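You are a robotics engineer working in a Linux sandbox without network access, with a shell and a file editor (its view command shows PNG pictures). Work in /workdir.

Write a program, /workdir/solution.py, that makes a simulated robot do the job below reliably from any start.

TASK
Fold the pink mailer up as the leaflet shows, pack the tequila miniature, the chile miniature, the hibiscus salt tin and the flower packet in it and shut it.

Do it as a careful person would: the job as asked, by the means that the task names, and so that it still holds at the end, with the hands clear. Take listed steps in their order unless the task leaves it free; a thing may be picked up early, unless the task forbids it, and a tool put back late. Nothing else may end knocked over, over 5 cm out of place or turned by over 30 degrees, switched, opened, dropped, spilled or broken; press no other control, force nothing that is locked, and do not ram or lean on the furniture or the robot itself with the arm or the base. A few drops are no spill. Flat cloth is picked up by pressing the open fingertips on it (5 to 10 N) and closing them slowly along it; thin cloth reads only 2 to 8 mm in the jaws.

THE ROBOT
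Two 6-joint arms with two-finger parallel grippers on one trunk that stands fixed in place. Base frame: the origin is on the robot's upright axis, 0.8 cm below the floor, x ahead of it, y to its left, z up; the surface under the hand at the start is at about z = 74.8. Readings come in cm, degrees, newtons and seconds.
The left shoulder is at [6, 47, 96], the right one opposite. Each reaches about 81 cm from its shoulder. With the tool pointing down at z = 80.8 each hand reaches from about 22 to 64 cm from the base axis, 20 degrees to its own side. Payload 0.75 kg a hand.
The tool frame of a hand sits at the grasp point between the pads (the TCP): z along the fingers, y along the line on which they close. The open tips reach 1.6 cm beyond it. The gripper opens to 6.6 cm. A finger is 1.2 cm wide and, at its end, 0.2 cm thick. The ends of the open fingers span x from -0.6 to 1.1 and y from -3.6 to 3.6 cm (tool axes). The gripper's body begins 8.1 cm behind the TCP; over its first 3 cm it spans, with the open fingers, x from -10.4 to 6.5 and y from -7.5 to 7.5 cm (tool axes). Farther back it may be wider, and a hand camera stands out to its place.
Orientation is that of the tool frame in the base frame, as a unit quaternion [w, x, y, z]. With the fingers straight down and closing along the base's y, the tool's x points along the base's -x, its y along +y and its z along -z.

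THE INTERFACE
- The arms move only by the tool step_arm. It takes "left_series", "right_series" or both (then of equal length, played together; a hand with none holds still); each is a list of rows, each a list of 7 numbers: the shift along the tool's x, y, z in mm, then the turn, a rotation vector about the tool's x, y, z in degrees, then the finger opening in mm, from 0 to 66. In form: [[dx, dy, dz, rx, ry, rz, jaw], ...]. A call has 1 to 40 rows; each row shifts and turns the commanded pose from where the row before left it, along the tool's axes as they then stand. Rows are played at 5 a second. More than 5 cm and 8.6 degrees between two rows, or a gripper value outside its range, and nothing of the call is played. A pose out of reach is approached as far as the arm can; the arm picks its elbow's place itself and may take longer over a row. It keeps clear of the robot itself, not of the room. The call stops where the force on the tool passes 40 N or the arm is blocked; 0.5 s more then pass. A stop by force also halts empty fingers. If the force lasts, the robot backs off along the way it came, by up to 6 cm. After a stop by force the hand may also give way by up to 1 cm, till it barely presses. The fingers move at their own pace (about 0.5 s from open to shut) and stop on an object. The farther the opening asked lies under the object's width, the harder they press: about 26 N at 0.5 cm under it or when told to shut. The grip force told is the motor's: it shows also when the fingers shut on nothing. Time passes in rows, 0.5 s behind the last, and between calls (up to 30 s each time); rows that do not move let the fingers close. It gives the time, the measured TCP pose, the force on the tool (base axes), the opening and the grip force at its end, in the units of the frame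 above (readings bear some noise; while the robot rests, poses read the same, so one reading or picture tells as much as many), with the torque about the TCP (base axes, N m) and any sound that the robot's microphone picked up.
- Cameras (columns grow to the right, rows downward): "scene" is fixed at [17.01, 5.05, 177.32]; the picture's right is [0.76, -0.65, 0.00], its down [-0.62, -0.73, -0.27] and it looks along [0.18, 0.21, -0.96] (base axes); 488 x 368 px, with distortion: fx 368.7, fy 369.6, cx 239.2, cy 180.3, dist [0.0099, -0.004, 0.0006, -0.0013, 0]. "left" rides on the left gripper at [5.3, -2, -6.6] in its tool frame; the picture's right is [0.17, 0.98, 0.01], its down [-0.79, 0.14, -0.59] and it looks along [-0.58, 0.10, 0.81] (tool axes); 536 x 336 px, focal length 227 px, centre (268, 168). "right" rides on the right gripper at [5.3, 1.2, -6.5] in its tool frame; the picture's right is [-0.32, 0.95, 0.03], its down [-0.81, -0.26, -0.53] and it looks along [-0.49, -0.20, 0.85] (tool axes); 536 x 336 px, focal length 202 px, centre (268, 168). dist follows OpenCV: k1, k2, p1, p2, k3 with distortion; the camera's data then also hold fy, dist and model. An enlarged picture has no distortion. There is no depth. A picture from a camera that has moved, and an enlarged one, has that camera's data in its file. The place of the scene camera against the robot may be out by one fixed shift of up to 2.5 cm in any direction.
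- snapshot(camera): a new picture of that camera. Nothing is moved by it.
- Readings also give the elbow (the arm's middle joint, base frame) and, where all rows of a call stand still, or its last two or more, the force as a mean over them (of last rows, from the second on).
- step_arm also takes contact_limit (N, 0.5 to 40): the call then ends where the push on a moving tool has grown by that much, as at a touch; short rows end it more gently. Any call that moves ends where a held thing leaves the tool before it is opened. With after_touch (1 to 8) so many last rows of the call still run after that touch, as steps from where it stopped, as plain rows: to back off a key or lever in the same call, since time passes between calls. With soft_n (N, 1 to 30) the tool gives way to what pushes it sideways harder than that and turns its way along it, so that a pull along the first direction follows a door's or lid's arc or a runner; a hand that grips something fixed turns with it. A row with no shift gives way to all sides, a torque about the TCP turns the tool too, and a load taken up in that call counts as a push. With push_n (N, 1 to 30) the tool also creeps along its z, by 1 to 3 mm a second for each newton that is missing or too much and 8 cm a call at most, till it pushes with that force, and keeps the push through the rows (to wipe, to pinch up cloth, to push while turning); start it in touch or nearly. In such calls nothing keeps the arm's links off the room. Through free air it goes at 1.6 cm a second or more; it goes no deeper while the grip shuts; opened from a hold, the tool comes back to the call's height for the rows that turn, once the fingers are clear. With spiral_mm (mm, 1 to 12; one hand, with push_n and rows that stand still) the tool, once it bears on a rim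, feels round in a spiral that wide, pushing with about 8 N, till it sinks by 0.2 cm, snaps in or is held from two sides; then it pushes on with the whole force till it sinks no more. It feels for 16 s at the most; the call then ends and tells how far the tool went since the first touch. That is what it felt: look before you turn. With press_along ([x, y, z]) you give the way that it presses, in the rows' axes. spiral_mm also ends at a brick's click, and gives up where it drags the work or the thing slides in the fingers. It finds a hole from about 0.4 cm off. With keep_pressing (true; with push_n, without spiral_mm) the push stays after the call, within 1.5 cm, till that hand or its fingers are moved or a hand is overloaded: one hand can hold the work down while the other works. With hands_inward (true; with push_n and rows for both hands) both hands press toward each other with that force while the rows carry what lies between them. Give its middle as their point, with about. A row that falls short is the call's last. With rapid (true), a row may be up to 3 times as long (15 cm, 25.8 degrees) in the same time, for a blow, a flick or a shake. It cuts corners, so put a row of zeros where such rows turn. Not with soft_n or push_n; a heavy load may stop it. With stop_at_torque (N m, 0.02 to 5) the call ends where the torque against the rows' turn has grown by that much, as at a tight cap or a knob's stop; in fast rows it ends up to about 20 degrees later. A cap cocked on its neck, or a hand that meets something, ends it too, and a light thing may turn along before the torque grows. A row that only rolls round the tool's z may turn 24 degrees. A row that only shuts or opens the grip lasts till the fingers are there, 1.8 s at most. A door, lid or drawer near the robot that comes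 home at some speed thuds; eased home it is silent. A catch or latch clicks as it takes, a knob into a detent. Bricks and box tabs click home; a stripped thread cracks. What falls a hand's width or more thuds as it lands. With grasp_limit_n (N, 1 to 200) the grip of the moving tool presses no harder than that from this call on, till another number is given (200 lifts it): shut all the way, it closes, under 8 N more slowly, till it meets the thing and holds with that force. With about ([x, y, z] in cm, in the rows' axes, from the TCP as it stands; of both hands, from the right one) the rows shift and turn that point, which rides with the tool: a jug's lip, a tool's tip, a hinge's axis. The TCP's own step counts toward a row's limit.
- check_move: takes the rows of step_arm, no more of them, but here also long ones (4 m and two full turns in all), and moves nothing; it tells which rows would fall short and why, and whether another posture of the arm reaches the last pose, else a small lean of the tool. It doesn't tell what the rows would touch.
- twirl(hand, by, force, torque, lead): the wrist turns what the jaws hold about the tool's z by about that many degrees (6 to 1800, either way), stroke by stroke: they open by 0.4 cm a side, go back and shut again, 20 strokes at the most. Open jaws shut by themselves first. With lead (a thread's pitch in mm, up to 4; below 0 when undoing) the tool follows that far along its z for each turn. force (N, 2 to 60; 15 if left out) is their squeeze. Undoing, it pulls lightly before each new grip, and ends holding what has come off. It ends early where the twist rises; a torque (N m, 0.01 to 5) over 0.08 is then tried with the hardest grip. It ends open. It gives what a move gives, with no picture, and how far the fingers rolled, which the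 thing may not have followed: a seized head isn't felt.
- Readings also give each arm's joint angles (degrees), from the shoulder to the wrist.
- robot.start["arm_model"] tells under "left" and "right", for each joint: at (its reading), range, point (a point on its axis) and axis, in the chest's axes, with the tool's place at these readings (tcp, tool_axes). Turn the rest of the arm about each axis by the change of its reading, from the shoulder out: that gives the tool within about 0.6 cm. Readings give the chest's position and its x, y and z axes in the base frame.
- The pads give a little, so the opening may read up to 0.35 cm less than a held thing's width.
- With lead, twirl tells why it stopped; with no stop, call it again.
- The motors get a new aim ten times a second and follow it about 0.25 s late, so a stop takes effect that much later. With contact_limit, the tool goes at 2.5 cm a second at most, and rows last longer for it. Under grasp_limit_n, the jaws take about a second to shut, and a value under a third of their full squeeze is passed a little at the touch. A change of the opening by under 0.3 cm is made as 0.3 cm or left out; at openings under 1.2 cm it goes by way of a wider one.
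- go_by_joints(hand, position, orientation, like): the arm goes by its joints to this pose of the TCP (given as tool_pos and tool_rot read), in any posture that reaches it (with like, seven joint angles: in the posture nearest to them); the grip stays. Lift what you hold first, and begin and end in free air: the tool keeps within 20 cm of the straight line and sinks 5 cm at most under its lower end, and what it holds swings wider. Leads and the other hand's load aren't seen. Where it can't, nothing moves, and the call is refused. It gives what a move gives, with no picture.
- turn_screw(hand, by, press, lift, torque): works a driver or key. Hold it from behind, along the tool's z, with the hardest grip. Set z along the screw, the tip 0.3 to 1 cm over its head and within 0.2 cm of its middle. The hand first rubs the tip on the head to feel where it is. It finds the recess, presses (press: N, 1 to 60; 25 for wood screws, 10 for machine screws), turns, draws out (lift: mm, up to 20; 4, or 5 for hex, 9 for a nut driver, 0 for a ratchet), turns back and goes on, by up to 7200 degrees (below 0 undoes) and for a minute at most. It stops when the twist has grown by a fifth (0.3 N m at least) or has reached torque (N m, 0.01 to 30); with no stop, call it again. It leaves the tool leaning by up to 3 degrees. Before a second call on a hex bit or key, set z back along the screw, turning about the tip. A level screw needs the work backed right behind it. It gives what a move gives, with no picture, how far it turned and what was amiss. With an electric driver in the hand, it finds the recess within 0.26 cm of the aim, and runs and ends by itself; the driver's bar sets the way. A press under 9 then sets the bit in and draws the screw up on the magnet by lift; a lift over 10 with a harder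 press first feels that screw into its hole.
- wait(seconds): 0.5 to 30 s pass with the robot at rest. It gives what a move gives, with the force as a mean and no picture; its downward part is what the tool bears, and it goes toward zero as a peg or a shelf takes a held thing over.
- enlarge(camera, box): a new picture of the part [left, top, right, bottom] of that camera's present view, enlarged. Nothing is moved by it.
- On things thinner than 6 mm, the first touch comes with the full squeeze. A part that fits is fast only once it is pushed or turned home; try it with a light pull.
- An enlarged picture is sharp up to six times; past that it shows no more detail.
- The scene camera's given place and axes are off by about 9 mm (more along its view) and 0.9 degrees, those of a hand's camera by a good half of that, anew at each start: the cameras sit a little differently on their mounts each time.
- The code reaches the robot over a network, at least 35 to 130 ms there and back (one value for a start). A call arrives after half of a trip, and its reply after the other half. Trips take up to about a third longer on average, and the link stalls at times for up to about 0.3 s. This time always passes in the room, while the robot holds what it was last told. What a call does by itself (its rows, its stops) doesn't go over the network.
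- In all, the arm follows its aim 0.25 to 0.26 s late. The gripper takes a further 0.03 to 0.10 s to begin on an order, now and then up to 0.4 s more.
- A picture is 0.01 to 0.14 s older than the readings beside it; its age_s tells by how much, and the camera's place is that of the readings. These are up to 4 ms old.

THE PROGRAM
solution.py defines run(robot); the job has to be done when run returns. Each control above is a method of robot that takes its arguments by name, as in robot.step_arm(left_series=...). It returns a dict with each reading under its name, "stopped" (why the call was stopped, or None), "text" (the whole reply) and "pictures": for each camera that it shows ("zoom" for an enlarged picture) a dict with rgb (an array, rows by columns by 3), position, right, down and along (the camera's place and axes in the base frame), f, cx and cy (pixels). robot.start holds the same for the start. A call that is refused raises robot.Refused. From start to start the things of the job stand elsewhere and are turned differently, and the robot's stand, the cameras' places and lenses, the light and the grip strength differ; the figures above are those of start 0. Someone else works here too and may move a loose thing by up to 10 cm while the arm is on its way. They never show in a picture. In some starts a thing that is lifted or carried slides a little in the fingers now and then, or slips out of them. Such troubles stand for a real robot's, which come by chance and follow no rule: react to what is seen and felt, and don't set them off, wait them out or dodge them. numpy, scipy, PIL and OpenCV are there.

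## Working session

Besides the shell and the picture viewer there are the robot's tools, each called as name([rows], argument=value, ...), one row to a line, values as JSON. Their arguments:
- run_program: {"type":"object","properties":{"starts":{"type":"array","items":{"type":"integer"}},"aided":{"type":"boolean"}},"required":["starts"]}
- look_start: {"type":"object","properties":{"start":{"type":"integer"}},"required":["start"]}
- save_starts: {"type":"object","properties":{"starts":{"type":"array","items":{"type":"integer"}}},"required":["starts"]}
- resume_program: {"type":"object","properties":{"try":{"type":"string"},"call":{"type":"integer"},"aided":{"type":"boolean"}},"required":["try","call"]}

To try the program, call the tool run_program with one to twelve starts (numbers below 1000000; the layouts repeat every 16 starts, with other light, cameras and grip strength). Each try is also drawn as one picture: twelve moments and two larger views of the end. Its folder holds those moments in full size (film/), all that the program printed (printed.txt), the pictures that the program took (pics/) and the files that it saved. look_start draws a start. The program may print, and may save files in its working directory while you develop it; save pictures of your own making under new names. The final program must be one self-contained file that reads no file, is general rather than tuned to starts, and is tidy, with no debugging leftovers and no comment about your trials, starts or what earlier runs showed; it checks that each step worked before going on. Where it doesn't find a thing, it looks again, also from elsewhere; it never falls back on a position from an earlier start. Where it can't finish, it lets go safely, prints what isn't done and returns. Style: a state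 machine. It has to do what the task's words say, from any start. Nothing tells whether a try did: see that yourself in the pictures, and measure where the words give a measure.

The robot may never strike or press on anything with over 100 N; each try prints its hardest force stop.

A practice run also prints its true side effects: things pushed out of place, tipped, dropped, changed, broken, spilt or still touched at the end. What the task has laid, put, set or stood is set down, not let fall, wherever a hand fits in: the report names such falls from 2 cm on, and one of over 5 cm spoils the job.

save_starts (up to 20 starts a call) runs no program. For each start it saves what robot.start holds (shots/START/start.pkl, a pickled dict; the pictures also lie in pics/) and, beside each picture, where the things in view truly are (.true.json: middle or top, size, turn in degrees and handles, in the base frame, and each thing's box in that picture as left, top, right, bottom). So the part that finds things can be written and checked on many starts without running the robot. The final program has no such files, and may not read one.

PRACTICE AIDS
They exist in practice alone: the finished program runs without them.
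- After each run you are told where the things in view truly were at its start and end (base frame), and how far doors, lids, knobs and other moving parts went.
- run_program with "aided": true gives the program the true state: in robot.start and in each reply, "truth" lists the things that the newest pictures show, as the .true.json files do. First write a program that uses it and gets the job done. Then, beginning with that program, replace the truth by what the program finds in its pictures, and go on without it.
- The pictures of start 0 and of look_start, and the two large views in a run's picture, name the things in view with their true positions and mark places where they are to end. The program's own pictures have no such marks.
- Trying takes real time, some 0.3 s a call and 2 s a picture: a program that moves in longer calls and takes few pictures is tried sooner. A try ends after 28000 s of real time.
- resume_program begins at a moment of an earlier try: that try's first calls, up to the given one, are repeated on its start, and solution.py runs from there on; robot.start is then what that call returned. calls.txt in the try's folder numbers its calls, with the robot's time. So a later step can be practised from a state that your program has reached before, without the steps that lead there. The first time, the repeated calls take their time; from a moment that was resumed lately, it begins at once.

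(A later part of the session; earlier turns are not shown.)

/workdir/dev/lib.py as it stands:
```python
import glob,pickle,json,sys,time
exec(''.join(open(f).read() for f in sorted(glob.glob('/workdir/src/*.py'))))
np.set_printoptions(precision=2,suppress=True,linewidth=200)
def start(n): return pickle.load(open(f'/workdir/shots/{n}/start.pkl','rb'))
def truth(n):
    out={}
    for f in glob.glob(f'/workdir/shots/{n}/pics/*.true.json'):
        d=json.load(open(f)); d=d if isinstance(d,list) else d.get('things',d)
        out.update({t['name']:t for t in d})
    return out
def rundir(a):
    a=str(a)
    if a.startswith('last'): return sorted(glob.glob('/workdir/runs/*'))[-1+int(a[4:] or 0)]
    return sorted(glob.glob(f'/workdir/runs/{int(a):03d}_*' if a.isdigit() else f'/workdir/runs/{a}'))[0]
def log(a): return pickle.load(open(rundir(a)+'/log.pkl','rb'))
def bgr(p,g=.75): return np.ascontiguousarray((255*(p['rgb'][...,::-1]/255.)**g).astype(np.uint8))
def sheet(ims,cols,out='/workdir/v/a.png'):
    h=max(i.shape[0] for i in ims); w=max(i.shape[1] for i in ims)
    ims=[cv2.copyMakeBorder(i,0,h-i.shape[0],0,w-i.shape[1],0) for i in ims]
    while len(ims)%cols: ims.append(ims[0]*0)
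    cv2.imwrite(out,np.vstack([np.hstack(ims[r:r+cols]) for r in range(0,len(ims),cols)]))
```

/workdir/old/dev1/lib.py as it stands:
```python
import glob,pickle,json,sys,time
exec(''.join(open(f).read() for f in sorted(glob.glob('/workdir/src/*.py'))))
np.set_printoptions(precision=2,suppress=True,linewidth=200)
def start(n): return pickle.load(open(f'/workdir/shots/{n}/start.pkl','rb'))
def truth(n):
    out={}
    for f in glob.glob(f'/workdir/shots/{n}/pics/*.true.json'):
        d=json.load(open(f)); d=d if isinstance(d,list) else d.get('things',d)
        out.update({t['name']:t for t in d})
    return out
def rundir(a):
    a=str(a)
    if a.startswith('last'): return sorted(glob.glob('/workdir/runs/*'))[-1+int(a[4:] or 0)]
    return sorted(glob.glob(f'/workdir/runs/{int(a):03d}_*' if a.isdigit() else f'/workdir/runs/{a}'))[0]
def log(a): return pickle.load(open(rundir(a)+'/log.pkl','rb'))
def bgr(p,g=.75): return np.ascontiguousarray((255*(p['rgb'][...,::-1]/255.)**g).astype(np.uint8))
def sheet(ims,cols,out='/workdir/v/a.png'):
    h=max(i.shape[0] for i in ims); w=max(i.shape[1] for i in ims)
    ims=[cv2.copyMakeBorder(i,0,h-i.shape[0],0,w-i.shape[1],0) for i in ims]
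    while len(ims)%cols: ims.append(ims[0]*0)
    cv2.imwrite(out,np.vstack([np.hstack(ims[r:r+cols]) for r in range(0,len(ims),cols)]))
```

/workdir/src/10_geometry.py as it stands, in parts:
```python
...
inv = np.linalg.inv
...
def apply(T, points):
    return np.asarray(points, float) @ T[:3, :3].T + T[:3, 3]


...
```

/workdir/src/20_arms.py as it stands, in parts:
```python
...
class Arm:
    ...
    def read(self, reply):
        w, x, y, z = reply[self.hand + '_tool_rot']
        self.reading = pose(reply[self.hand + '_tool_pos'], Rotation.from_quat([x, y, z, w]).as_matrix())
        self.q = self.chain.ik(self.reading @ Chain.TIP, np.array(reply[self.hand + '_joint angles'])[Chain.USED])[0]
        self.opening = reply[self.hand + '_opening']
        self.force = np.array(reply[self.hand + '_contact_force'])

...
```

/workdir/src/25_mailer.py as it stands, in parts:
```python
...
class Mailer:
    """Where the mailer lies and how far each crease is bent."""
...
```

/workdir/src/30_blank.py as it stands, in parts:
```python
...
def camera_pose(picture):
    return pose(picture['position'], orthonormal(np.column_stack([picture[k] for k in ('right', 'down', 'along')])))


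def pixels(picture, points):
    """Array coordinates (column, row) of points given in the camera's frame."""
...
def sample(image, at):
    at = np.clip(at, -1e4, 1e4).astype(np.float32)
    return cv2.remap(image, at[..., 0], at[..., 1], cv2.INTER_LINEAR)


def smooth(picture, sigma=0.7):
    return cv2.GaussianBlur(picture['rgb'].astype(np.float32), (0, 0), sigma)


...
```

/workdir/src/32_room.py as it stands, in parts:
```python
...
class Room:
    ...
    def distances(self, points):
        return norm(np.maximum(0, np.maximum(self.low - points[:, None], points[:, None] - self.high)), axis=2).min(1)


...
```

run_program(starts=[0,3,4,5,6,8,9,13], aided=true)

```text
start 0: the program ran to its end; ended at 164 s after 81 calls; force stops 0; side effects: none; picture: runs/064_start0/film.png
truly, at the start (base frame, cm): pink mailer middle [42.5, 23.2, 75.0], turned 86.0 degrees; tequila miniature middle [30.9, -17.4, 75.7], turned 110.0 degrees; pink mailer inside top [42.1, 23.2, 75.1], turned 86.0 degrees; chile miniature middle [24.7, 41.4, 75.7], turned 115.0 degrees; hibiscus salt tin middle [53.7, -7.2, 75.7], turned 24.0 degrees; flower packet middle [60.6, 41.6, 75.8], turned -106.0 degrees; pink mailer left inner wall middle [41.0, 3.6, 75.0], turned to 0.0 degrees (shut 90.0, open 0.0); pink mailer left wall top middle [41.3, 6.9, 75.0], turned to 0.0 degrees (shut 90.0, open 0.0); pink mailer left back ear middle [32.8, 11.8, 75.0], turned to 0.0 degrees (shut 90.0, open 0.0); pink mailer left outer wall middle [41.5, 10.3, 75.0], turned to -0.0 degrees (shut 90.0, open 0.0); pink mailer left lid wing middle [23.9, 13.6, 75.0], turned to 0.0 degrees (shut 90.0, open 0.0); pink mailer right back ear middle [34.6, 35.9, 75.0], turned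 to 0.0 degrees (shut 90.0, open 0.0); pink mailer left front ear middle [50.4, 10.5, 75.0], turned to -0.0 degrees (shut 90.0, open 0.0); pink mailer right outer wall middle [43.4, 36.1, 75.0], turned to -0.0 degrees (shut 90.0, open 0.0); pink mailer right wall top middle [43.7, 39.4, 75.0], turned to 0.0 degrees (shut 90.0, open 0.0); pink mailer right inner wall middle [43.9, 42.8, 75.0], turned to 0.0 degrees (shut 90.0, open 0.0)
truly, at the end (base frame, cm): pink mailer middle [42.5, 23.2, 75.0], turned 86.0 degrees; tequila miniature middle [30.9, -17.4, 75.7], turned 110.0 degrees; pink mailer inside top [42.1, 23.2, 75.1], turned 86.0 degrees; chile miniature middle [24.7, 41.4, 75.7], turned 115.0 degrees; hibiscus salt tin middle [53.7, -7.2, 75.7], turned 24.0 degrees; flower packet middle [60.6, 41.6, 75.8], turned -106.0 degrees; pink mailer right back ear middle [34.6, 35.9, 75.0], turned to 0.0 degrees (shut 90.0, open 0.0); pink mailer right inner wall middle [43.9, 42.8, 75.0], turned to 0.0 degrees (shut 90.0, open 0.0); pink mailer right wall top middle [43.7, 39.4, 75.0], turned to 0.0 degrees (shut 90.0, open 0.0); pink mailer right outer wall middle [43.4, 36.1, 75.0], turned to -0.0 degrees (shut 90.0, open 0.0); pink mailer right lid wing middle [25.5, 35.4, 75.0], turned to 0.0 degrees (shut 90.0, open 0.0); pink mailer back wall middle [33.5, 23.8, 75.0], turned to -0.0 degrees (shut 90.0, open 0.0); pink mailer right front ear middle [52.1, 34.6, 75.0], turned to -0.0 degrees (shut 90.0, open 0.0); pink mailer lid middle [24.8, 24.5, 75.0], turned to -0.0 degrees (shut 90.0, open 0.0); pink mailer tuck flap middle [16.4, 25.1, 75.0], turned to -0.0 degrees (shut 90.0, open 0.0); pink mailer front wall middle [51.4, 22.5, 75.0], turned to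 0.0 degrees (shut 90.0, open 0.0)
truly, parts that move: pink mailer left inner wall turns from 90 (shut) to 0 (open) degrees: 0 at the start, 0 to 0 on the way, 0 at the end; pink mailer left wall top turns from 90 (shut) to 0 (open) degrees: 0 at the start, 0 to 0 on the way, 0 at the end; pink mailer left back ear turns from 90 (shut) to 0 (open) degrees: 0 at the start, 0 to 0 on the way, 0 at the end; pink mailer left outer wall turns from 90 (shut) to 0 (open) degrees: -0 at the start, -0 to -0 on the way, -0 at the end; pink mailer left lid wing turns from 90 (shut) to 0 (open) degrees: 0 at the start, 0 to 0 on the way, 0 at the end; pink mailer right back ear turns from 90 (shut) to 0 (open) degrees: 0 at the start, 0 to 0 on the way, 0 at the end; pink mailer left front ear turns from 90 (shut) to 0 (open) degrees: -0 at the start, -0 to -0 on the way, -0 at the end; pink mailer right outer wall turns from 90 (shut) to 0 (open) degrees: -0 at the start, -0 to -0 on the way, -0 at the end

start 3: the program ran to its end; ended at 146 s after 81 calls; force stops 0; side effects: none; picture: runs/064_start3/film.png
truly, at the start (base frame, cm): pink mailer middle [50.9, 17.7, 73.8], turned 103.0 degrees; tequila miniature middle [49.1, -16.7, 74.5], turned -115.0 degrees; pink mailer inside top [50.5, 17.6, 73.9], turned 103.0 degrees; chile miniature middle [52.7, 48.9, 74.5], turned 49.0 degrees; hibiscus salt tin middle [28.5, 49.0, 74.6], turned 166.0 degrees; flower packet middle [29.7, -12.2, 74.5], turned -89.0 degrees; pink mailer right inner wall middle [46.7, 36.8, 73.8], turned to 0.0 degrees (shut 90.0, open 0.0); pink mailer right wall top middle [47.4, 33.6, 73.8], turned to 0.0 degrees (shut 90.0, open 0.0); pink mailer right outer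 wall middle [48.1, 30.3, 73.8], turned to -0.0 degrees (shut 90.0, open 0.0); pink mailer right back ear middle [39.7, 27.6, 73.8], turned to 0.0 degrees (shut 90.0, open 0.0); pink mailer right front ear middle [56.9, 31.4, 73.8], turned to -0.0 degrees (shut 90.0, open 0.0); pink mailer right lid wing middle [31.1, 24.5, 73.8], turned to 0.0 degrees (shut 90.0, open 0.0); pink mailer left lid wing middle [35.9, 3.1, 73.8], turned to 0.0 degrees (shut 90.0, open 0.0); pink mailer tuck flap middle [25.4, 12.0, 73.8], turned to -0.0 degrees (shut 90.0, open 0.0); pink mailer lid middle [33.6, 13.8, 73.8], turned to -0.0 degrees (shut 90.0, open 0.0); pink mailer back wall middle [42.2, 15.7, 73.8], turned to -0.0 degrees (shut 90.0, open 0.0)
truly, at the end (base frame, cm): pink mailer middle [50.9, 17.7, 73.8], turned 103.0 degrees; tequila miniature middle [49.1, -16.7, 74.5], turned -115.0 degrees; pink mailer inside top [50.5, 17.6, 73.9], turned 103.0 degrees; chile miniature middle [52.7, 48.9, 74.5], turned 49.0 degrees; hibiscus salt tin middle [28.5, 49.0, 74.6], turned 166.0 degrees; flower packet middle [29.7, -12.2, 74.5], turned -89.0 degrees; pink mailer right inner wall middle [46.7, 36.8, 73.8], turned to 0.0 degrees (shut 90.0, open 0.0); pink mailer right back ear middle [39.7, 27.6, 73.8], turned to 0.0 degrees (shut 90.0, open 0.0); pink mailer right wall top middle [47.4, 33.6, 73.8], turned to 0.0 degrees (shut 90.0, open 0.0); pink mailer right lid wing middle [31.1, 24.5, 73.8], turned to 0.0 degrees (shut 90.0, open 0.0); pink mailer right outer wall middle [48.1, 30.3, 73.8], turned to -0.0 degrees (shut 90.0, open 0.0); pink mailer right front ear middle [56.9, 31.4, 73.8], turned to -0.0 degrees (shut 90.0, open 0.0); pink mailer back wall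 middle [42.2, 15.7, 73.8], turned to -0.0 degrees (shut 90.0, open 0.0); pink mailer lid middle [33.6, 13.8, 73.8], turned to -0.0 degrees (shut 90.0, open 0.0)
truly, parts that move: pink mailer right inner wall turns from 90 (shut) to 0 (open) degrees: 0 at the start, 0 to 0 on the way, 0 at the end; pink mailer right wall top turns from 90 (shut) to 0 (open) degrees: 0 at the start, 0 to 0 on the way, 0 at the end; pink mailer right outer wall turns from 90 (shut) to 0 (open) degrees: -0 at the start, -0 to -0 on the way, -0 at the end; pink mailer right back ear turns from 90 (shut) to 0 (open) degrees: 0 at the start, 0 to 0 on the way, 0 at the end; pink mailer right front ear turns from 90 (shut) to 0 (open) degrees: -0 at the start, -0 to -0 on the way, -0 at the end; pink mailer right lid wing turns from 90 (shut) to 0 (open) degrees: 0 at the start, 0 to 0 on the way, 0 at the end; pink mailer left lid wing turns from 90 (shut) to 0 (open) degrees: 0 at the start, 0 to 0 on the way, 0 at the end; pink mailer tuck flap turns from 90 (shut) to 0 (open) degrees: -0 at the start, -0 to -0 on the way, -0 at the end

start 4: the program ran to its end; ended at 147 s after 81 calls; force stops 0; side effects: none; picture: runs/064_start4/film.png
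truly, at the start (base frame, cm): pink mailer middle [28.6, 21.3, 74.5], turned -84.0 degrees; tequila miniature middle [31.5, 53.6, 75.2], turned 127.0 degrees; pink mailer inside top [29.0, 21.3, 74.7], turned -84.0 degrees; chile miniature middle [24.5, -16.0, 75.2], turned 130.0 degrees; hibiscus salt tin middle [48.5, -0.5, 75.3], turned -90.0 degrees; flower packet middle [45.0, 46.7, 75.3], turned -113.0 degrees; pink mailer right inner wall middle [30.8, 1.8, 74.5], turned to 0.0 degrees (shut 90.0, open 0.0); pink mailer right wall top middle [30.4, 5.1, 74.5], turned to 0.0 degrees (shut 90.0, open 0.0); pink mailer right outer wall middle [30.0, 8.5, 74.5], turned to -0.0 degrees (shut 90.0, open 0.0); pink mailer right front ear middle [21.2, 8.3, 74.5], turned to -0.0 degrees (shut 90.0, open 0.0); pink mailer right back ear middle [38.7, 10.2, 74.5], turned to 0.0 degrees (shut 90.0, open 0.0); pink mailer left back ear middle [36.0, 34.3, 74.5], turned to 0.0 degrees (shut 90.0, open 0.0); pink mailer left lid wing middle [45.1, 34.2, 74.5], turned to 0.0 degrees (shut 90.0, open 0.0); pink mailer left inner wall middle [26.4, 40.8, 74.5], turned to 0.0 degrees (shut 90.0, open 0.0); pink mailer left wall top middle [26.8, 37.5, 74.5], turned to 0.0 degrees (shut 90.0, open 0.0); pink mailer left outer wall middle [27.2, 34.1, 74.5], turned to -0.0 degrees (shut 90.0, open 0.0)
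truly, at the end (base frame, cm): pink mailer middle [28.6, 21.3, 74.5], turned -84.0 degrees; tequila miniature middle [31.5, 53.6, 75.2], turned 127.0 degrees; pink mailer inside top [29.0, 21.3, 74.7], turned -84.0 degrees; chile miniature middle [24.5, -16.0, 75.2], turned 130.0 degrees; hibiscus salt tin middle [48.5, -0.5, 75.3], turned -90.0 degrees; flower packet middle [45.0, 46.7, 75.3], turned -113.0 degrees; pink mailer left back ear middle [36.0, 34.3, 74.5], turned to 0.0 degrees (shut 90.0, open 0.0); pink mailer left inner wall middle [26.4, 40.8, 74.5], turned to 0.0 degrees (shut 90.0, open 0.0); pink mailer left wall top middle [26.8, 37.5, 74.5], turned to 0.0 degrees (shut 90.0, open 0.0); pink mailer left outer wall middle [27.2, 34.1, 74.5], turned to -0.0 degrees (shut 90.0, open 0.0); pink mailer left lid wing middle [45.1, 34.2, 74.5], turned to 0.0 degrees (shut 90.0, open 0.0); vodka bottle middle [40.8, -48.5, 93.9], turned -41.0 degrees; pink mailer left front ear middle [18.5, 32.3, 74.5], turned to -0.0 degrees (shut 90.0, open 0.0); pink mailer back wall middle [37.5, 22.3, 74.5], turned to -0.0 degrees (shut 90.0, open 0.0); pink mailer lid middle [46.2, 23.3, 74.5], turned to -0.0 degrees (shut 90.0, open 0.0); pink mailer tuck flap middle [54.6, 24.2, 74.5], turned to -0.0 degrees (shut 90.0, open 0.0)
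truly, parts that move: pink mailer right inner wall turns from 90 (shut) to 0 (open) degrees: 0 at the start, 0 to 0 on the way, 0 at the end; pink mailer right wall top turns from 90 (shut) to 0 (open) degrees: 0 at the start, 0 to 0 on the way, 0 at the end; pink mailer right outer wall turns from 90 (shut) to 0 (open) degrees: -0 at the start, -0 to -0 on the way, -0 at the end; pink mailer right front ear turns from 90 (shut) to 0 (open) degrees: -0 at the start, -0 to -0 on the way, -0 at the end; pink mailer right back ear turns from 90 (shut) to 0 (open) degrees: 0 at the start, 0 to 0 on the way, 0 at the end; pink mailer left back ear turns from 90 (shut) to 0 (open) degrees: 0 at the start, 0 to 0 on the way, 0 at the end; pink mailer left lid wing turns from 90 (shut) to 0 (open) degrees: 0 at the start, 0 to 0 on the way, 0 at the end; pink mailer left inner wall turns from 90 (shut) to 0 (open) degrees: 0 at the start, 0 to 0 on the way, 0 at the end

start 5: the program ran to its end; ended at 162 s after 81 calls; force stops 0; side effects: none; picture: runs/064_start5/film.png
truly, at the start (base frame, cm): pink mailer middle [35.3, 15.9, 74.5], turned -137.0 degrees; tequila miniature middle [23.3, -16.3, 75.3], turned -89.0 degrees; pink mailer inside top [35.6, 15.7, 74.6], turned -137.0 degrees; chile miniature middle [29.8, 41.2, 75.3], turned -125.0 degrees; hibiscus salt tin middle [46.4, 44.7, 75.2], turned -153.0 degrees; flower packet middle [48.7, -14.7, 75.3], turned -135.0 degrees; pink mailer left front ear middle [38.2, 30.6, 74.5], turned to -0.0 degrees (shut 90.0, open 0.0); pink mailer right back ear middle [32.4, 1.3, 74.5], turned to 0.0 degrees (shut 90.0, open 0.0); pink mailer left outer wall middle [44.8, 24.7, 74.5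], turned to -0.0 degrees (shut 90.0, open 0.0); pink mailer right wall top middle [23.3, 4.9, 74.5], turned to 0.0 degrees (shut 90.0, open 0.0); pink mailer right outer wall middle [25.8, 7.2, 74.5], turned to -0.0 degrees (shut 90.0, open 0.0); pink mailer left wall top middle [47.3, 27.0, 74.5], turned to 0.0 degrees (shut 90.0, open 0.0); pink mailer right inner wall middle [20.9, 2.7, 74.5], turned to 0.0 degrees (shut 90.0, open 0.0); pink mailer left inner wall middle [49.7, 29.2, 74.5], turned to 0.0 degrees (shut 90.0, open 0.0); pink mailer front wall middle [29.3, 22.5, 74.5], turned to 0.0 degrees (shut 90.0, open 0.0); pink mailer right lid wing middle [39.3, -4.6, 74.5], turned to 0.0 degrees (shut 90.0, open 0.0)
truly, at the end (base frame, cm): pink mailer middle [35.3, 15.9, 74.5], turned -137.0 degrees; tequila miniature middle [23.3, -16.3, 75.3], turned -89.0 degrees; pink mailer inside top [35.6, 15.7, 74.6], turned -137.0 degrees; chile miniature middle [29.8, 41.2, 75.3], turned -125.0 degrees; hibiscus salt tin middle [46.4, 44.7, 75.2], turned -153.0 degrees; flower packet middle [48.7, -14.7, 75.3], turned -135.0 degrees; pink mailer left front ear middle [38.2, 30.6, 74.5], turned to -0.0 degrees (shut 90.0, open 0.0); pink mailer left wall top middle [47.3, 27.0, 74.5], turned to 0.0 degrees (shut 90.0, open 0.0); pink mailer left inner wall middle [49.7, 29.2, 74.5], turned to 0.0 degrees (shut 90.0, open 0.0); pink mailer left outer wall middle [44.8, 24.7, 74.5], turned to -0.0 degrees (shut 90.0, open 0.0); pink mailer front wall middle [29.3, 22.5, 74.5], turned to 0.0 degrees (shut 90.0, open 0.0); pink mailer right lid wing middle [39.3, -4.6, 74.5], turned to 0.0 degrees (shut 90.0, open 0.0); pink mailer right back ear middle [32.4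, 1.3, 74.5], turned to 0.0 degrees (shut 90.0, open 0.0); pink mailer right inner wall middle [20.9, 2.7, 74.5], turned to 0.0 degrees (shut 90.0, open 0.0); pink mailer left back ear middle [50.2, 17.7, 74.5], turned to 0.0 degrees (shut 90.0, open 0.0); pink mailer right wall top middle [23.3, 4.9, 74.5], turned to 0.0 degrees (shut 90.0, open 0.0)
truly, parts that move: pink mailer left front ear turns from 90 (shut) to 0 (open) degrees: -0 at the start, -0 to -0 on the way, -0 at the end; pink mailer right back ear turns from 90 (shut) to 0 (open) degrees: 0 at the start, 0 to 0 on the way, 0 at the end; pink mailer left outer wall turns from 90 (shut) to 0 (open) degrees: -0 at the start, -0 to -0 on the way, -0 at the end; pink mailer right wall top turns from 90 (shut) to 0 (open) degrees: 0 at the start, 0 to 0 on the way, 0 at the end; pink mailer right outer wall turns from 90 (shut) to 0 (open) degrees: -0 at the start, -0 to -0 on the way, -0 at the end; pink mailer left wall top turns from 90 (shut) to 0 (open) degrees: 0 at the start, 0 to 0 on the way, 0 at the end; pink mailer right inner wall turns from 90 (shut) to 0 (open) degrees: 0 at the start, 0 to 0 on the way, 0 at the end; pink mailer left inner wall turns from 90 (shut) to 0 (open) degrees: 0 at the start, 0 to 0 on the way, 0 at the end

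start 6: the program ran to its end; ended at 164 s after 81 calls; force stops 0; side effects: none; picture: runs/064_start6/film.png
truly, at the start (base frame, cm): pink mailer middle [33.6, 8.9, 74.7], turned -71.0 degrees; tequila miniature middle [23.4, -11.4, 75.5], turned 0.0 degrees; pink mailer inside top [34.0, 9.0, 74.9], turned -71.0 degrees; chile miniature middle [33.5, 52.6, 75.5], turned 29.0 degrees; hibiscus salt tin middle [56.0, 29.7, 75.4], turned 24.0 degrees; flower packet middle [50.0, -9.4, 75.5], turned -162.0 degrees; pink mailer right outer wall middle [37.9, -3.3, 74.7], turned to -0.0 degrees (shut 90.0, open 0.0); pink mailer right wall top middle [39.0, -6.5, 74.7], turned to 0.0 degrees (shut 90.0, open 0.0); pink mailer right front ear middle [29.3, -5.5, 74.7], turned to -0.0 degrees (shut 90.0, open 0.0); pink mailer right inner wall middle [40.1, -9.7, 74.7], turned to 0.0 degrees (shut 90.0, open 0.0); pink mailer right back ear middle [45.9, 0.3, 74.7], turned to 0.0 degrees (shut 90.0, open 0.0); pink mailer front wall middle [25.2, 5.9, 74.7], turned to 0.0 degrees (shut 90.0, open 0.0); pink mailer back wall middle [42.1, 11.8, 74.7], turned to -0.0 degrees (shut 90.0, open 0.0); pink mailer right lid wing middle [54.1, 4.4, 74.7], turned to 0.0 degrees (shut 90.0, open 0.0); pink mailer left inner wall middle [27.1, 27.4, 74.7], turned to 0.0 degrees (shut 90.0, open 0.0); pink mailer left back ear middle [37.9, 23.2, 74.7], turned to 0.0 degrees (shut 90.0, open 0.0)
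truly, at the end (base frame, cm): pink mailer middle [33.6, 8.9, 74.7], turned -71.0 degrees; tequila miniature middle [20.6, -16.1, 75.5], turned 1.0 degrees; pink mailer inside top [34.0, 9.0, 74.9], turned -71.0 degrees; chile miniature middle [33.5, 52.6, 75.5], turned 29.0 degrees; hibiscus salt tin middle [56.0, 29.7, 75.4], turned 24.0 degrees; flower packet middle [50.0, -9.4, 75.5], turned -162.0 degrees; pink mailer left inner wall middle [27.1, 27.4, 74.7], turned to 0.0 degrees (shut 90.0, open 0.0); pink mailer left wall top middle [28.2, 24.2, 74.7], turned to 0.0 degrees (shut 90.0, open 0.0); pink mailer left back ear middle [37.9, 23.2, 74.7], turned to 0.0 degrees (shut 90.0, open 0.0); pink mailer left lid wing middle [46.8, 25.1, 74.7], turned to 0.0 degrees (shut 90.0, open 0.0); pink mailer left outer wall middle [29.3, 21.0, 74.7], turned to -0.0 degrees (shut 90.0, open 0.0); pink mailer right front ear middle [29.3, -5.5, 74.7], turned to -0.0 degrees (shut 90.0, open 0.0); pink mailer right inner wall middle [40.1, -9.7, 74.7], turned to 0.0 degrees (shut 90.0, open 0.0); pink mailer right wall top middle [39.0, -6.5, 74.7], turned to 0.0 degrees (shut 90.0, open 0.0); pink mailer right outer wall middle [37.9, -3.3, 74.7], turned to -0.0 degrees (shut 90.0, open 0.0); pink mailer left front ear middle [21.3, 17.4, 74.7], turned to -0.0 degrees (shut 90.0, open 0.0)
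truly, parts that move: pink mailer right outer wall turns from 90 (shut) to 0 (open) degrees: -0 at the start, -0 to -0 on the way, -0 at the end; pink mailer right wall top turns from 90 (shut) to 0 (open) degrees: 0 at the start, 0 to 0 on the way, 0 at the end; pink mailer right front ear turns from 90 (shut) to 0 (open) degrees: -0 at the start, -0 to -0 on the way, -0 at the end; pink mailer right inner wall turns from 90 (shut) to 0 (open) degrees: 0 at the start, 0 to 0 on the way, 0 at the end; pink mailer right back ear turns from 90 (shut) to 0 (open) degrees: 0 at the start, 0 to 0 on the way, 0 at the end; pink mailer front wall turns from 90 (shut) to 0 (open) degrees: 0 at the start, 0 to 0 on the way, 0 at the end; pink mailer back wall turns from 90 (shut) to 0 (open) degrees: -0 at the start, -0 to -0 on the way, -0 at the end; pink mailer right lid wing turns from 90 (shut) to 0 (open) degrees: 0 at the start, 0 to 0 on the way, 0 at the end

start 8: the program ran to its end; ended at 146 s after 81 calls; force stops 0; side effects: none; picture: runs/064_start8/film.png
truly, at the start (base frame, cm): pink mailer middle [36.3, 20.8, 74.6], turned -95.0 degrees; tequila miniature middle [40.8, 56.2, 75.4], turned -6.0 degrees; pink mailer inside top [36.7, 20.8, 74.7], turned -95.0 degrees; chile miniature middle [40.5, -20.8, 75.4], turned 90.0 degrees; hibiscus salt tin middle [39.1, 45.4, 75.3], turned 4.0 degrees; flower packet middle [24.4, -10.6, 75.3], turned 65.0 degrees; pink mailer left inner wall middle [38.0, 40.4, 74.6], turned to 0.0 degrees (shut 90.0, open 0.0); pink mailer left wall top middle [37.7, 37.1, 74.6], turned to 0.0 degrees (shut 90.0, open 0.0); pink mailer right inner wall middle [34.6, 1.3, 74.6], turned to 0.0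 degrees (shut 90.0, open 0.0); pink mailer right wall top middle [34.8, 4.6, 74.6], turned to 0.0 degrees (shut 90.0, open 0.0); pink mailer left outer wall middle [37.4, 33.7, 74.6], turned to -0.0 degrees (shut 90.0, open 0.0); pink mailer right front ear middle [26.4, 9.5, 74.6], turned to -0.0 degrees (shut 90.0, open 0.0); pink mailer right outer wall middle [35.1, 8.0, 74.6], turned to -0.0 degrees (shut 90.0, open 0.0); pink mailer left back ear middle [46.1, 32.1, 74.6], turned to 0.0 degrees (shut 90.0, open 0.0); pink mailer left front ear middle [28.5, 33.7, 74.6], turned to -0.0 degrees (shut 90.0, open 0.0); pink mailer right back ear middle [44.0, 8.0, 74.6], turned to 0.0 degrees (shut 90.0, open 0.0)
truly, at the end (base frame, cm): pink mailer middle [36.3, 20.8, 74.6], turned -95.0 degrees; tequila miniature middle [40.8, 56.2, 75.4], turned -6.0 degrees; pink mailer inside top [36.7, 20.8, 74.7], turned -95.0 degrees; chile miniature middle [40.5, -20.8, 75.4], turned 90.0 degrees; hibiscus salt tin middle [39.1, 45.4, 75.3], turned 4.0 degrees; flower packet middle [24.4, -10.6, 75.3], turned 65.0 degrees; pink mailer left inner wall middle [38.0, 40.4, 74.6], turned to 0.0 degrees (shut 90.0, open 0.0); pink mailer left wall top middle [37.7, 37.1, 74.6], turned to 0.0 degrees (shut 90.0, open 0.0); pink mailer left outer wall middle [37.4, 33.7, 74.6], turned to -0.0 degrees (shut 90.0, open 0.0); pink mailer left front ear middle [28.5, 33.7, 74.6], turned to -0.0 degrees (shut 90.0, open 0.0); pink mailer left back ear middle [46.1, 32.1, 74.6], turned to 0.0 degrees (shut 90.0, open 0.0); pink mailer front wall middle [27.4, 21.6, 74.6], turned to 0.0 degrees (shut 90.0, open 0.0); pink mailer left lid wing middle [55.0, 30.2, 74.6], turned to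 0.0 degrees (shut 90.0, open 0.0); pink mailer back wall middle [45.2, 20.0, 74.6], turned to -0.0 degrees (shut 90.0, open 0.0); vodka bottle middle [45.0, -51.9, 92.4], turned -49.0 degrees; pink mailer right inner wall middle [34.6, 1.3, 74.6], turned to 0.0 degrees (shut 90.0, open 0.0)
truly, parts that move: pink mailer left inner wall turns from 90 (shut) to 0 (open) degrees: 0 at the start, 0 to 0 on the way, 0 at the end; pink mailer left wall top turns from 90 (shut) to 0 (open) degrees: 0 at the start, 0 to 0 on the way, 0 at the end; pink mailer right inner wall turns from 90 (shut) to 0 (open) degrees: 0 at the start, 0 to 0 on the way, 0 at the end; pink mailer right wall top turns from 90 (shut) to 0 (open) degrees: 0 at the start, 0 to 0 on the way, 0 at the end; pink mailer left outer wall turns from 90 (shut) to 0 (open) degrees: -0 at the start, -0 to -0 on the way, -0 at the end; pink mailer right front ear turns from 90 (shut) to 0 (open) degrees: -0 at the start, -0 to -0 on the way, -0 at the end; pink mailer right outer wall turns from 90 (shut) to 0 (open) degrees: -0 at the start, -0 to -0 on the way, -0 at the end; pink mailer left back ear turns from 90 (shut) to 0 (open) degrees: 0 at the start, 0 to 0 on the way, 0 at the end

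start 9: the program ran to its end; ended at 146 s after 81 calls; force stops 0; side effects: none; picture: runs/064_start9/film.png
truly, at the start (base frame, cm): pink mailer middle [31.8, 16.8, 74.4], turned -39.0 degrees; tequila miniature middle [22.1, 50.1, 75.2], turned 34.0 degrees; pink mailer inside top [32.1, 17.1, 74.5], turned -39.0 degrees; chile miniature middle [27.6, -9.7, 75.2], turned -47.0 degrees; hibiscus salt tin middle [40.2, 48.9, 75.1], turned 177.0 degrees; flower packet middle [42.7, -13.9, 75.2], turned -4.0 degrees; pink mailer front wall middle [26.2, 9.8, 74.4], turned to 0.0 degrees (shut 90.0, open 0.0); pink mailer right front ear middle [35.7, 2.3, 74.4], turned to -0.0 degrees (shut 90.0, open 0.0); pink mailer right outer wall middle [41.9, 8.7, 74.4], turned to -0.0 degrees (shut 90.0, open 0.0); pink mailer right wall top middle [44.5, 6.6, 74.4], turned to 0.0 degrees (shut 90.0, open 0.0); pink mailer left front ear middle [16.8, 17.5, 74.4], turned to -0.0 degrees (shut 90.0, open 0.0); pink mailer right inner wall middle [47.1, 4.5, 74.4], turned to 0.0 degrees (shut 90.0, open 0.0); pink mailer left lid wing middle [34.5, 37.5, 74.4], turned to 0.0 degrees (shut 90.0, open 0.0); pink mailer left back ear middle [27.9, 31.2, 74.4], turned to 0.0 degrees (shut 90.0, open 0.0); pink mailer left outer wall middle [21.8, 24.8, 74.4], turned to -0.0 degrees (shut 90.0, open 0.0); pink mailer back wall middle [37.4, 23.7, 74.4], turned to -0.0 degrees (shut 90.0, open 0.0)
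truly, at the end (base frame, cm): pink mailer middle [31.8, 16.8, 74.4], turned -39.0 degrees; tequila miniature middle [22.1, 50.1, 75.2], turned 34.0 degrees; pink mailer inside top [32.1, 17.1, 74.5], turned -39.0 degrees; chile miniature middle [27.6, -9.7, 75.2], turned -47.0 degrees; hibiscus salt tin middle [37.9, 54.8, 75.1], turned 176.0 degrees; flower packet middle [42.7, -13.9, 75.2], turned -4.0 degrees; pink mailer left lid wing middle [34.5, 37.5, 74.4], turned to 0.0 degrees (shut 90.0, open 0.0); pink mailer left back ear middle [27.9, 31.2, 74.4], turned to 0.0 degrees (shut 90.0, open 0.0); pink mailer lid middle [42.9, 30.6, 74.4], turned to -0.0 degrees (shut 90.0, open 0.0); pink mailer tuck flap middle [48.2, 37.2, 74.4], turned to -0.0 degrees (shut 90.0, open 0.0); pink mailer back wall middle [37.4, 23.7, 74.4], turned to -0.0 degrees (shut 90.0, open 0.0); pink mailer left wall top middle [19.1, 27.0, 74.4], turned to 0.0 degrees (shut 90.0, open 0.0); pink mailer left outer wall middle [21.8, 24.8, 74.4], turned to -0.0 degrees (shut 90.0, open 0.0); pink mailer left inner wall middle [16.5, 29.0, 74.4], turned to 0.0 degrees (shut 90.0, open 0.0); pink mailer right lid wing middle [51.5, 23.8, 74.4], turned to 0.0 degrees (shut 90.0, open 0.0); pink mailer right back ear middle [46.8, 16.0, 74.4], turned to 0.0 degrees (shut 90.0, open 0.0)
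truly, parts that move: pink mailer front wall turns from 90 (shut) to 0 (open) degrees: 0 at the start, 0 to 0 on the way, 0 at the end; pink mailer right front ear turns from 90 (shut) to 0 (open) degrees: -0 at the start, -0 to -0 on the way, -0 at the end; pink mailer right outer wall turns from 90 (shut) to 0 (open) degrees: -0 at the start, -0 to -0 on the way, -0 at the end; pink mailer right wall top turns from 90 (shut) to 0 (open) degrees: 0 at the start, 0 to 0 on the way, 0 at the end; pink mailer left front ear turns from 90 (shut) to 0 (open) degrees: -0 at the start, -0 to -0 on the way, -0 at the end; pink mailer right inner wall turns from 90 (shut) to 0 (open) degrees: 0 at the start, 0 to 0 on the way, 0 at the end; pink mailer left lid wing turns from 90 (shut) to 0 (open) degrees: 0 at the start, 0 to 0 on the way, 0 at the end; pink mailer left back ear turns from 90 (shut) to 0 (open) degrees: 0 at the start, 0 to 0 on the way, 0 at the end

start 13: the program ran to its end; ended at 155 s after 82 calls; force stops 0; side effects: none; picture: runs/064_start13/film.png
truly, at the start (base frame, cm): pink mailer middle [48.4, 13.2, 73.4], turned 38.0 degrees; tequila miniature middle [31.2, -11.7, 74.1], turned 154.0 degrees; pink mailer inside top [48.1, 13.5, 73.5], turned 38.0 degrees; chile miniature middle [51.3, 44.8, 74.1], turned -52.0 degrees; hibiscus salt tin middle [51.3, -16.3, 74.1], turned -93.0 degrees; flower packet middle [36.2, 45.8, 74.1], turned 24.0 degrees; pink mailer left inner wall middle [32.9, 1.1, 73.4], turned to 0.0 degrees (shut 90.0, open 0.0); pink mailer left wall top middle [35.5, 3.1, 73.4], turned to 0.0 degrees (shut 90.0, open 0.0); pink mailer left outer wall middle [38.2, 5.2, 73.4], turned to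 -0.0 degrees (shut 90.0, open 0.0); pink mailer right lid wing middle [46.0, 34.0, 73.4], turned to 0.0 degrees (shut 90.0, open 0.0); pink mailer left front ear middle [44.3, -1.3, 73.4], turned to -0.0 degrees (shut 90.0, open 0.0); pink mailer tuck flap middle [32.2, 33.8, 73.4], turned to -0.0 degrees (shut 90.0, open 0.0); pink mailer lid middle [37.4, 27.1, 73.4], turned to -0.0 degrees (shut 90.0, open 0.0); pink mailer left back ear middle [33.4, 12.6, 73.4], turned to 0.0 degrees (shut 90.0, open 0.0); pink mailer right back ear middle [52.5, 27.6, 73.4], turned to 0.0 degrees (shut 90.0, open 0.0); pink mailer back wall middle [42.8, 20.2, 73.4], turned to -0.0 degrees (shut 90.0, open 0.0)
truly, at the end (base frame, cm): pink mailer middle [48.4, 13.2, 73.4], turned 38.0 degrees; tequila miniature middle [31.2, -11.7, 74.1], turned 154.0 degrees; pink mailer inside top [48.1, 13.5, 73.5], turned 38.0 degrees; chile miniature middle [51.3, 44.8, 74.1], turned -52.0 degrees; hibiscus salt tin middle [51.3, -16.3, 74.1], turned -93.0 degrees; flower packet middle [36.2, 45.8, 74.1], turned 24.0 degrees; pink mailer tuck flap middle [32.2, 33.8, 73.4], turned to -0.0 degrees (shut 90.0, open 0.0); pink mailer right lid wing middle [46.0, 34.0, 73.4], turned to 0.0 degrees (shut 90.0, open 0.0); pink mailer lid middle [37.4, 27.1, 73.4], turned to -0.0 degrees (shut 90.0, open 0.0); pink mailer right back ear middle [52.5, 27.6, 73.4], turned to 0.0 degrees (shut 90.0, open 0.0); pink mailer left lid wing middle [28.7, 20.4, 73.4], turned to 0.0 degrees (shut 90.0, open 0.0); pink mailer back wall middle [42.8, 20.2, 73.4], turned to -0.0 degrees (shut 90.0, open 0.0); pink mailer left back ear middle [33.4, 12.6, 73.4], turned to 0.0 degrees (shut 90.0, open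 0.0); pink mailer left inner wall middle [32.9, 1.1, 73.4], turned to 0.0 degrees (shut 90.0, open 0.0)
truly, parts that move: pink mailer left inner wall turns from 90 (shut) to 0 (open) degrees: 0 at the start, 0 to 0 on the way, 0 at the end; pink mailer left wall top turns from 90 (shut) to 0 (open) degrees: 0 at the start, 0 to 0 on the way, 0 at the end; pink mailer left outer wall turns from 90 (shut) to 0 (open) degrees: -0 at the start, -0 to -0 on the way, -0 at the end; pink mailer right lid wing turns from 90 (shut) to 0 (open) degrees: 0 at the start, 0 to 0 on the way, 0 at the end; pink mailer left front ear turns from 90 (shut) to 0 (open) degrees: -0 at the start, -0 to -0 on the way, -0 at the end; pink mailer tuck flap turns from 90 (shut) to 0 (open) degrees: -0 at the start, -0 to -0 on the way, -0 at the end; pink mailer lid turns from 90 (shut) to 0 (open) degrees: -0 at the start, -0 to -0 on the way, -0 at the end; pink mailer left back ear turns from 90 (shut) to 0 (open) degrees: 0 at the start, 0 to 0 on the way, 0 at the end
```

```bash
cd /workdir && for d in $(ls -d runs/* | tail -8); do echo $d; grep -v "^\[\|^===" $d/out.txt | cut -c1-200 | tr '\n' ';'; echo; done
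```

```text
runs/064_start0
scene 253 [42.37 21.26 74.6   0.    0.   86.05];cal [42.21 23.51 74.93  0.    0.   86.28] [1.1 1.8 2.1 0.9 0.7 1.9 1.7 1.6 0.9 1.3 0.8 0.5 3.8 0.6 1.2 1.7 1.6 1.8];bridge [-0.17  0.09 74.93  0.    0.    0.3 ];tequila miniature -0.38 True;chile miniature 2.5 True;hibiscus salt tin 2.37 True;flower packet -1.84 True;
runs/064_start13
scene 254 [50.01  9.53 74.6   0.    0.   36.89];cal [47.81 13.73 73.46  0.    0.   38.96] [3.3 1.7 1.7 2.2 2.8 1.8 3.1 2.3 2.4 1.4 2.  1.7 1.8 1.1 1.8 0.6 0.6 2.1];bridge [-0.38 -0.1  73.46  0.    0.    0.77];tequila miniature 3.0 True;chile miniature 2.44 True;hibiscus salt tin 2.16 True;flower packet 3.0 True;
runs/064_start3
scene 199 [ 49.58  17.88  74.6    0.     0.   103.14];cal [ 51.22  17.43  73.78   0.     0.   102.01] [0.8 2.2 1.3 1.6 1.6 0.8 1.5 1.5 1.6 1.3 1.  1.4 3.1 1.7 1.5 1.9 4.8 2.6];bridge [ 0.1   0.28 73.78  0.    0.   -0.59];tequila miniature 0.24 True;chile miniature -0.45 True;hibiscus salt tin 3.0 True;flower packet 2.13 True;
runs/064_start4
scene 242 [ 27.85  23.89  74.6    0.     0.   -83.31];cal [ 27.38  21.61  74.64   0.     0.   -82.87] [1.4 2.4 1.4 1.7 1.1 0.8 0.9 1.  0.6 1.  1.4 0.6 0.8 0.5 1.1 1.5];bridge [-0.91 -0.06 74.64  0.    0.    0.82];tequila miniature 0.76 True;chile miniature 0.54 True;hibiscus salt tin 3.0 True;flower packet 2.8 True;
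runs/064_start5
scene 205 [  34.87   14.19   74.6    -0.     -0.   -136.98];cal [  34.99   15.76   74.37   -0.     -0.   -137.7 ] [1.1 0.9 1.8 0.8 1.5 2.9 2.  1.7 1.8 1.5 1.8 1.5 1.3 2.2 0.7 2.  2.4 0.9];bridge [-0.4   0.06 74.37  0.    0.   -0.37];tequila miniature -1.08 True;chile miniature 3.0 True;hibiscus salt tin 3.0 True;flower packet 1.42 True;
runs/064_start6
scene 282 [ 33.76   8.3   74.6    0.     0.   -71.91];cal [ 33.4    9.05  74.91   0.     0.   -70.67] [1.3 1.4 1.2 1.7 1.8 2.8 3.2 1.8 1.1 0.5 0.3 1.9 1.  0.7 0.7 0.8 2.1 1.4];bridge [-0.19  0.22 74.91  0.    0.   -0.04];tequila miniature 0.65 True;chile miniature 1.73 True;hibiscus salt tin -0.07 True;flower packet 0.97 True;
runs/064_start8
scene 204 [ 36.7   21.39  74.6   -0.    -0.   -96.02];cal [ 36.63  20.85  74.57  -0.    -0.   -95.22] [2.4 2.9 1.5 2.5 2.7 2.8 1.3 1.2 1.2 1.6 0.9 1.8 0.9 0.5 1.  1.6 1.7 0.3];bridge [ 0.3   0.15 74.57  0.    0.   -0.19];tequila miniature 0.99 True;chile miniature -1.4 True;hibiscus salt tin 2.85 True;flower packet 2.45 True;
runs/064_start9
scene 239 [ 34.19  16.46  74.6    0.     0.   -39.71];cal [ 32.45  16.37  74.39   0.     0.   -39.07] [1.3 1.1 1.8 1.4 1.7 0.8 1.5 0.7 0.9 0.7 1.2 1.3 0.7 0.5 1.2 1.2];bridge [ 0.52 -0.22 74.39  0.    0.   -0.33];tequila miniature 0.72 True;chile miniature 3.0 True;hibiscus salt tin 3.0 True;flower packet 2.32 True;
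```

```bash
cd /workdir && cat >> dev/lib.py <<'E'
def ck(a,n=None):
    f=sorted(glob.glob(rundir(a)+'/ck_*.pkl'),key=lambda p:int(p.split('_')[-1][:-4])); return pickle.load(open(f[-1] if n is None else rundir(a)+f'/ck_{n}.pkl','rb'))
def cam_of(e): return e['fix']@camera_pose(e['pic']) if e['cam']=='scene' else e['arms'][e['cam']]['camera']
E
cat > dev/t5.py <<'E'
exec(open('/workdir/dev/lib.py').read())
ims=[]
for n in (0,3,4,5,6,8,9,13):
    L=log(f'064_start{n}'); d=ck(f'064_start{n}')[0]; k=13
    for name in ('tequila','chile','hibiscus','flower'):
        e=[e for e in L if e['tag'].startswith(name)][0]; t=[t for a,t in e['truth'].items() if a.startswith(name)]
        P=[i['place'] for i in d['items'] if i['name'].startswith(name)][0]
        G=np.stack([*np.meshgrid(np.arange(-7.5,7.5,1/k),np.arange(-5.5,5.5,1/k))],-1); G=np.dstack([G,np.full(G.shape[:2],1.)])
        ims.append(sample(bgr(e['pic'],1),pixels(e['pic'],apply(inv(cam_of(e))@P,G))))
sheet([ims[4*n+i] for i in range(4) for n in range(8)],8)
E
python3 dev/t5.py
```

```text
(no output)
```

View /workdir/v/a.png

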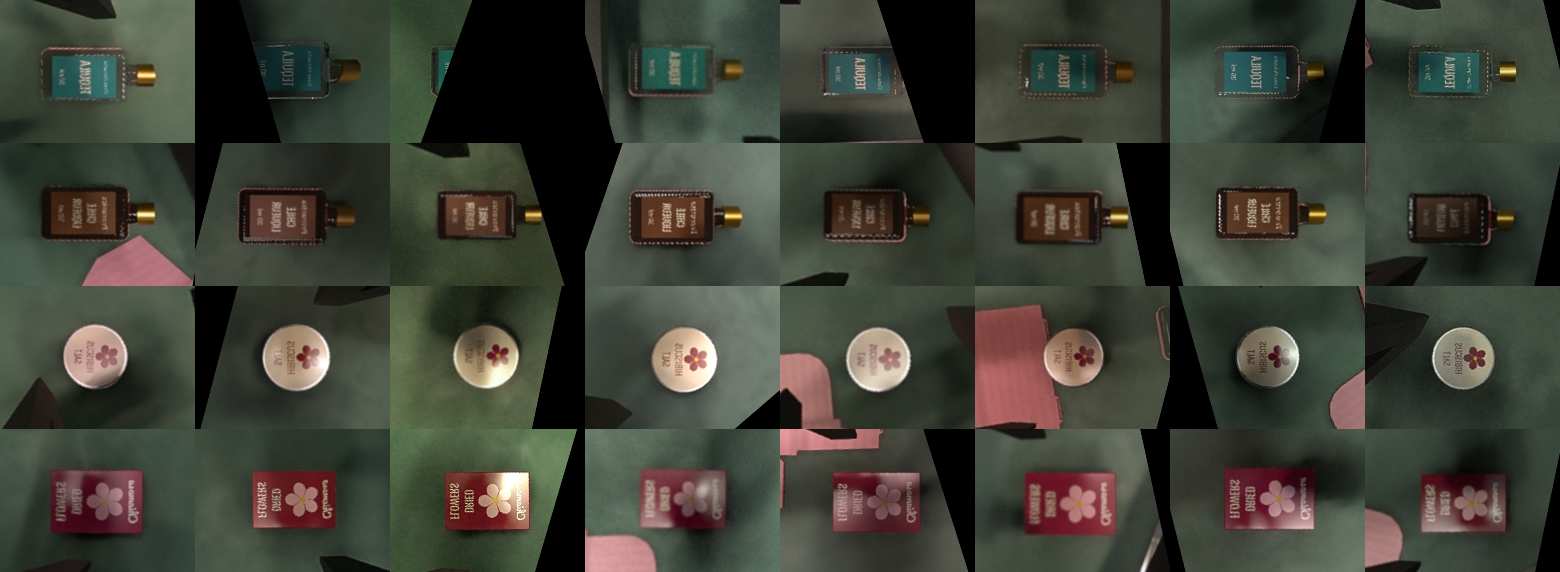

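```bash
cd /workdir && cat > dev/t6.py <<'E'
exec(open('/workdir/dev/lib.py').read())
ims=[]
for n in (0,3,4,5,6,8,9,13):
    L=log(f'064_start{n}'); d=ck(f'064_start{n}')[0]; B=d['box'][0]; k=2
    G=np.stack([*np.meshgrid(np.arange(80,4,-1/k),np.arange(72,-36,-1/k),indexing='ij')],-1); G=np.dstack([G,np.full(G.shape[:2],d['table'])])
    card=Mailer(B).distances(G.reshape(-1,3)).min(0).reshape(G.shape[:2])<.1
    U=[];I=[]
    for e in L:
        if not e['tag'].startswith(('over','full')): continue
        c=sample(smooth(e['pic'],1.2),pixels(e['pic'],apply(inv(cam_of(e)),G))); ok=c.min(-1)>8
        u=np.log((c[...,0]+2)/(c[...,1]+2)); 
        if e['tag'].startswith('full') or len(U) in(2,5): print(n,e['cam'],np.median(c[card&ok],0).round(),np.median(u[card&ok]).round(2),np.percentile(u[~card&ok&(cv2.dilate(card.astype(np.uint8),np.ones((15,15)))>0)],(10,30,50)),end=' | ')
        U.append(np.where(ok,u,9)); I.append(c)
    print()
    U=np.array(U); b=U.argmin(0); m=np.take_along_axis(np.array(I),b[None,...,None],0)[0]
    im=(255*(m[...,::-1]/255)**.6).astype(np.uint8); h=cv2.applyColorMap(np.clip((U.min(0)+.4)/.8*255,0,255).astype(np.uint8),cv2.COLORMAP_JET)
    ims.append(cv2.resize(np.vstack([im,h]),None,fx=1.6,fy=1.6))
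sheet(ims,4)
E
python3 dev/t6.py
```

```text
0 scene [209. 138. 145.] 0.41 [-0.25 -0.23 -0.19] | 0 left [171. 110. 118.] 0.44 [-0.28 -0.27 -0.25] | 0 right [228. 136. 149.] 0.51 [-0.21 -0.19 -0.17] | 
3 scene [193. 125. 128.] 0.42 [-0.15 -0.13 -0.05] | 3 left [160. 108. 112.] 0.38 [-0.2  -0.18 -0.17] | 3 right [171. 122. 126.] 0.33 [-0.28 -0.26 -0.23] | 
4 scene [198. 124. 121.] 0.46 [-0.19 -0.16 -0.08] | 4 left [205. 158. 139.] 0.26 [-0.32 -0.31 -0.29] | 4 right [204. 143. 134.] 0.35 [-0.24 -0.22 -0.19] | 
5 scene [235. 165. 167.] 0.35 [-0.21 -0.19 -0.06] | 5 left [245. 166. 164.] 0.38 [-0.14 -0.13 -0.08] | 5 right [223. 163. 165.] 0.31 [-0.26 -0.24 -0.22] | 
6 scene [195. 128. 129.] 0.41 [-0.15 -0.13 -0.12] | 6 left [184. 129. 123.] 0.34 [-0.2  -0.18 -0.16] | 6 right [252. 166. 170.] 0.41 [-0.07 -0.05 -0.03] | 
8 scene [175. 111. 115.] 0.45 [-0.13 -0.11  0.  ] | 8 left [199. 115. 114.] 0.54 [-0.13 -0.11 -0.1 ] | 8 right [184. 118. 117.] 0.44 [-0.16 -0.15 -0.13] | 
9 scene [202. 124. 135.] 0.48 [-0.06 -0.05 -0.03] | 9 left [167. 122. 122.] 0.3 [-0.3  -0.29 -0.27] | 9 right [203. 140. 144.] 0.37 [-0.19 -0.19 -0.17] | 
13 scene [180. 129. 117.] 0.33 [-0.15 -0.14 -0.12] | 13 left [186. 142. 138.] 0.27 [-0.24 -0.22 -0.21] | 13 right [187. 143. 134.] 0.26 [-0.23 -0.21 -0.2 ] | 
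```

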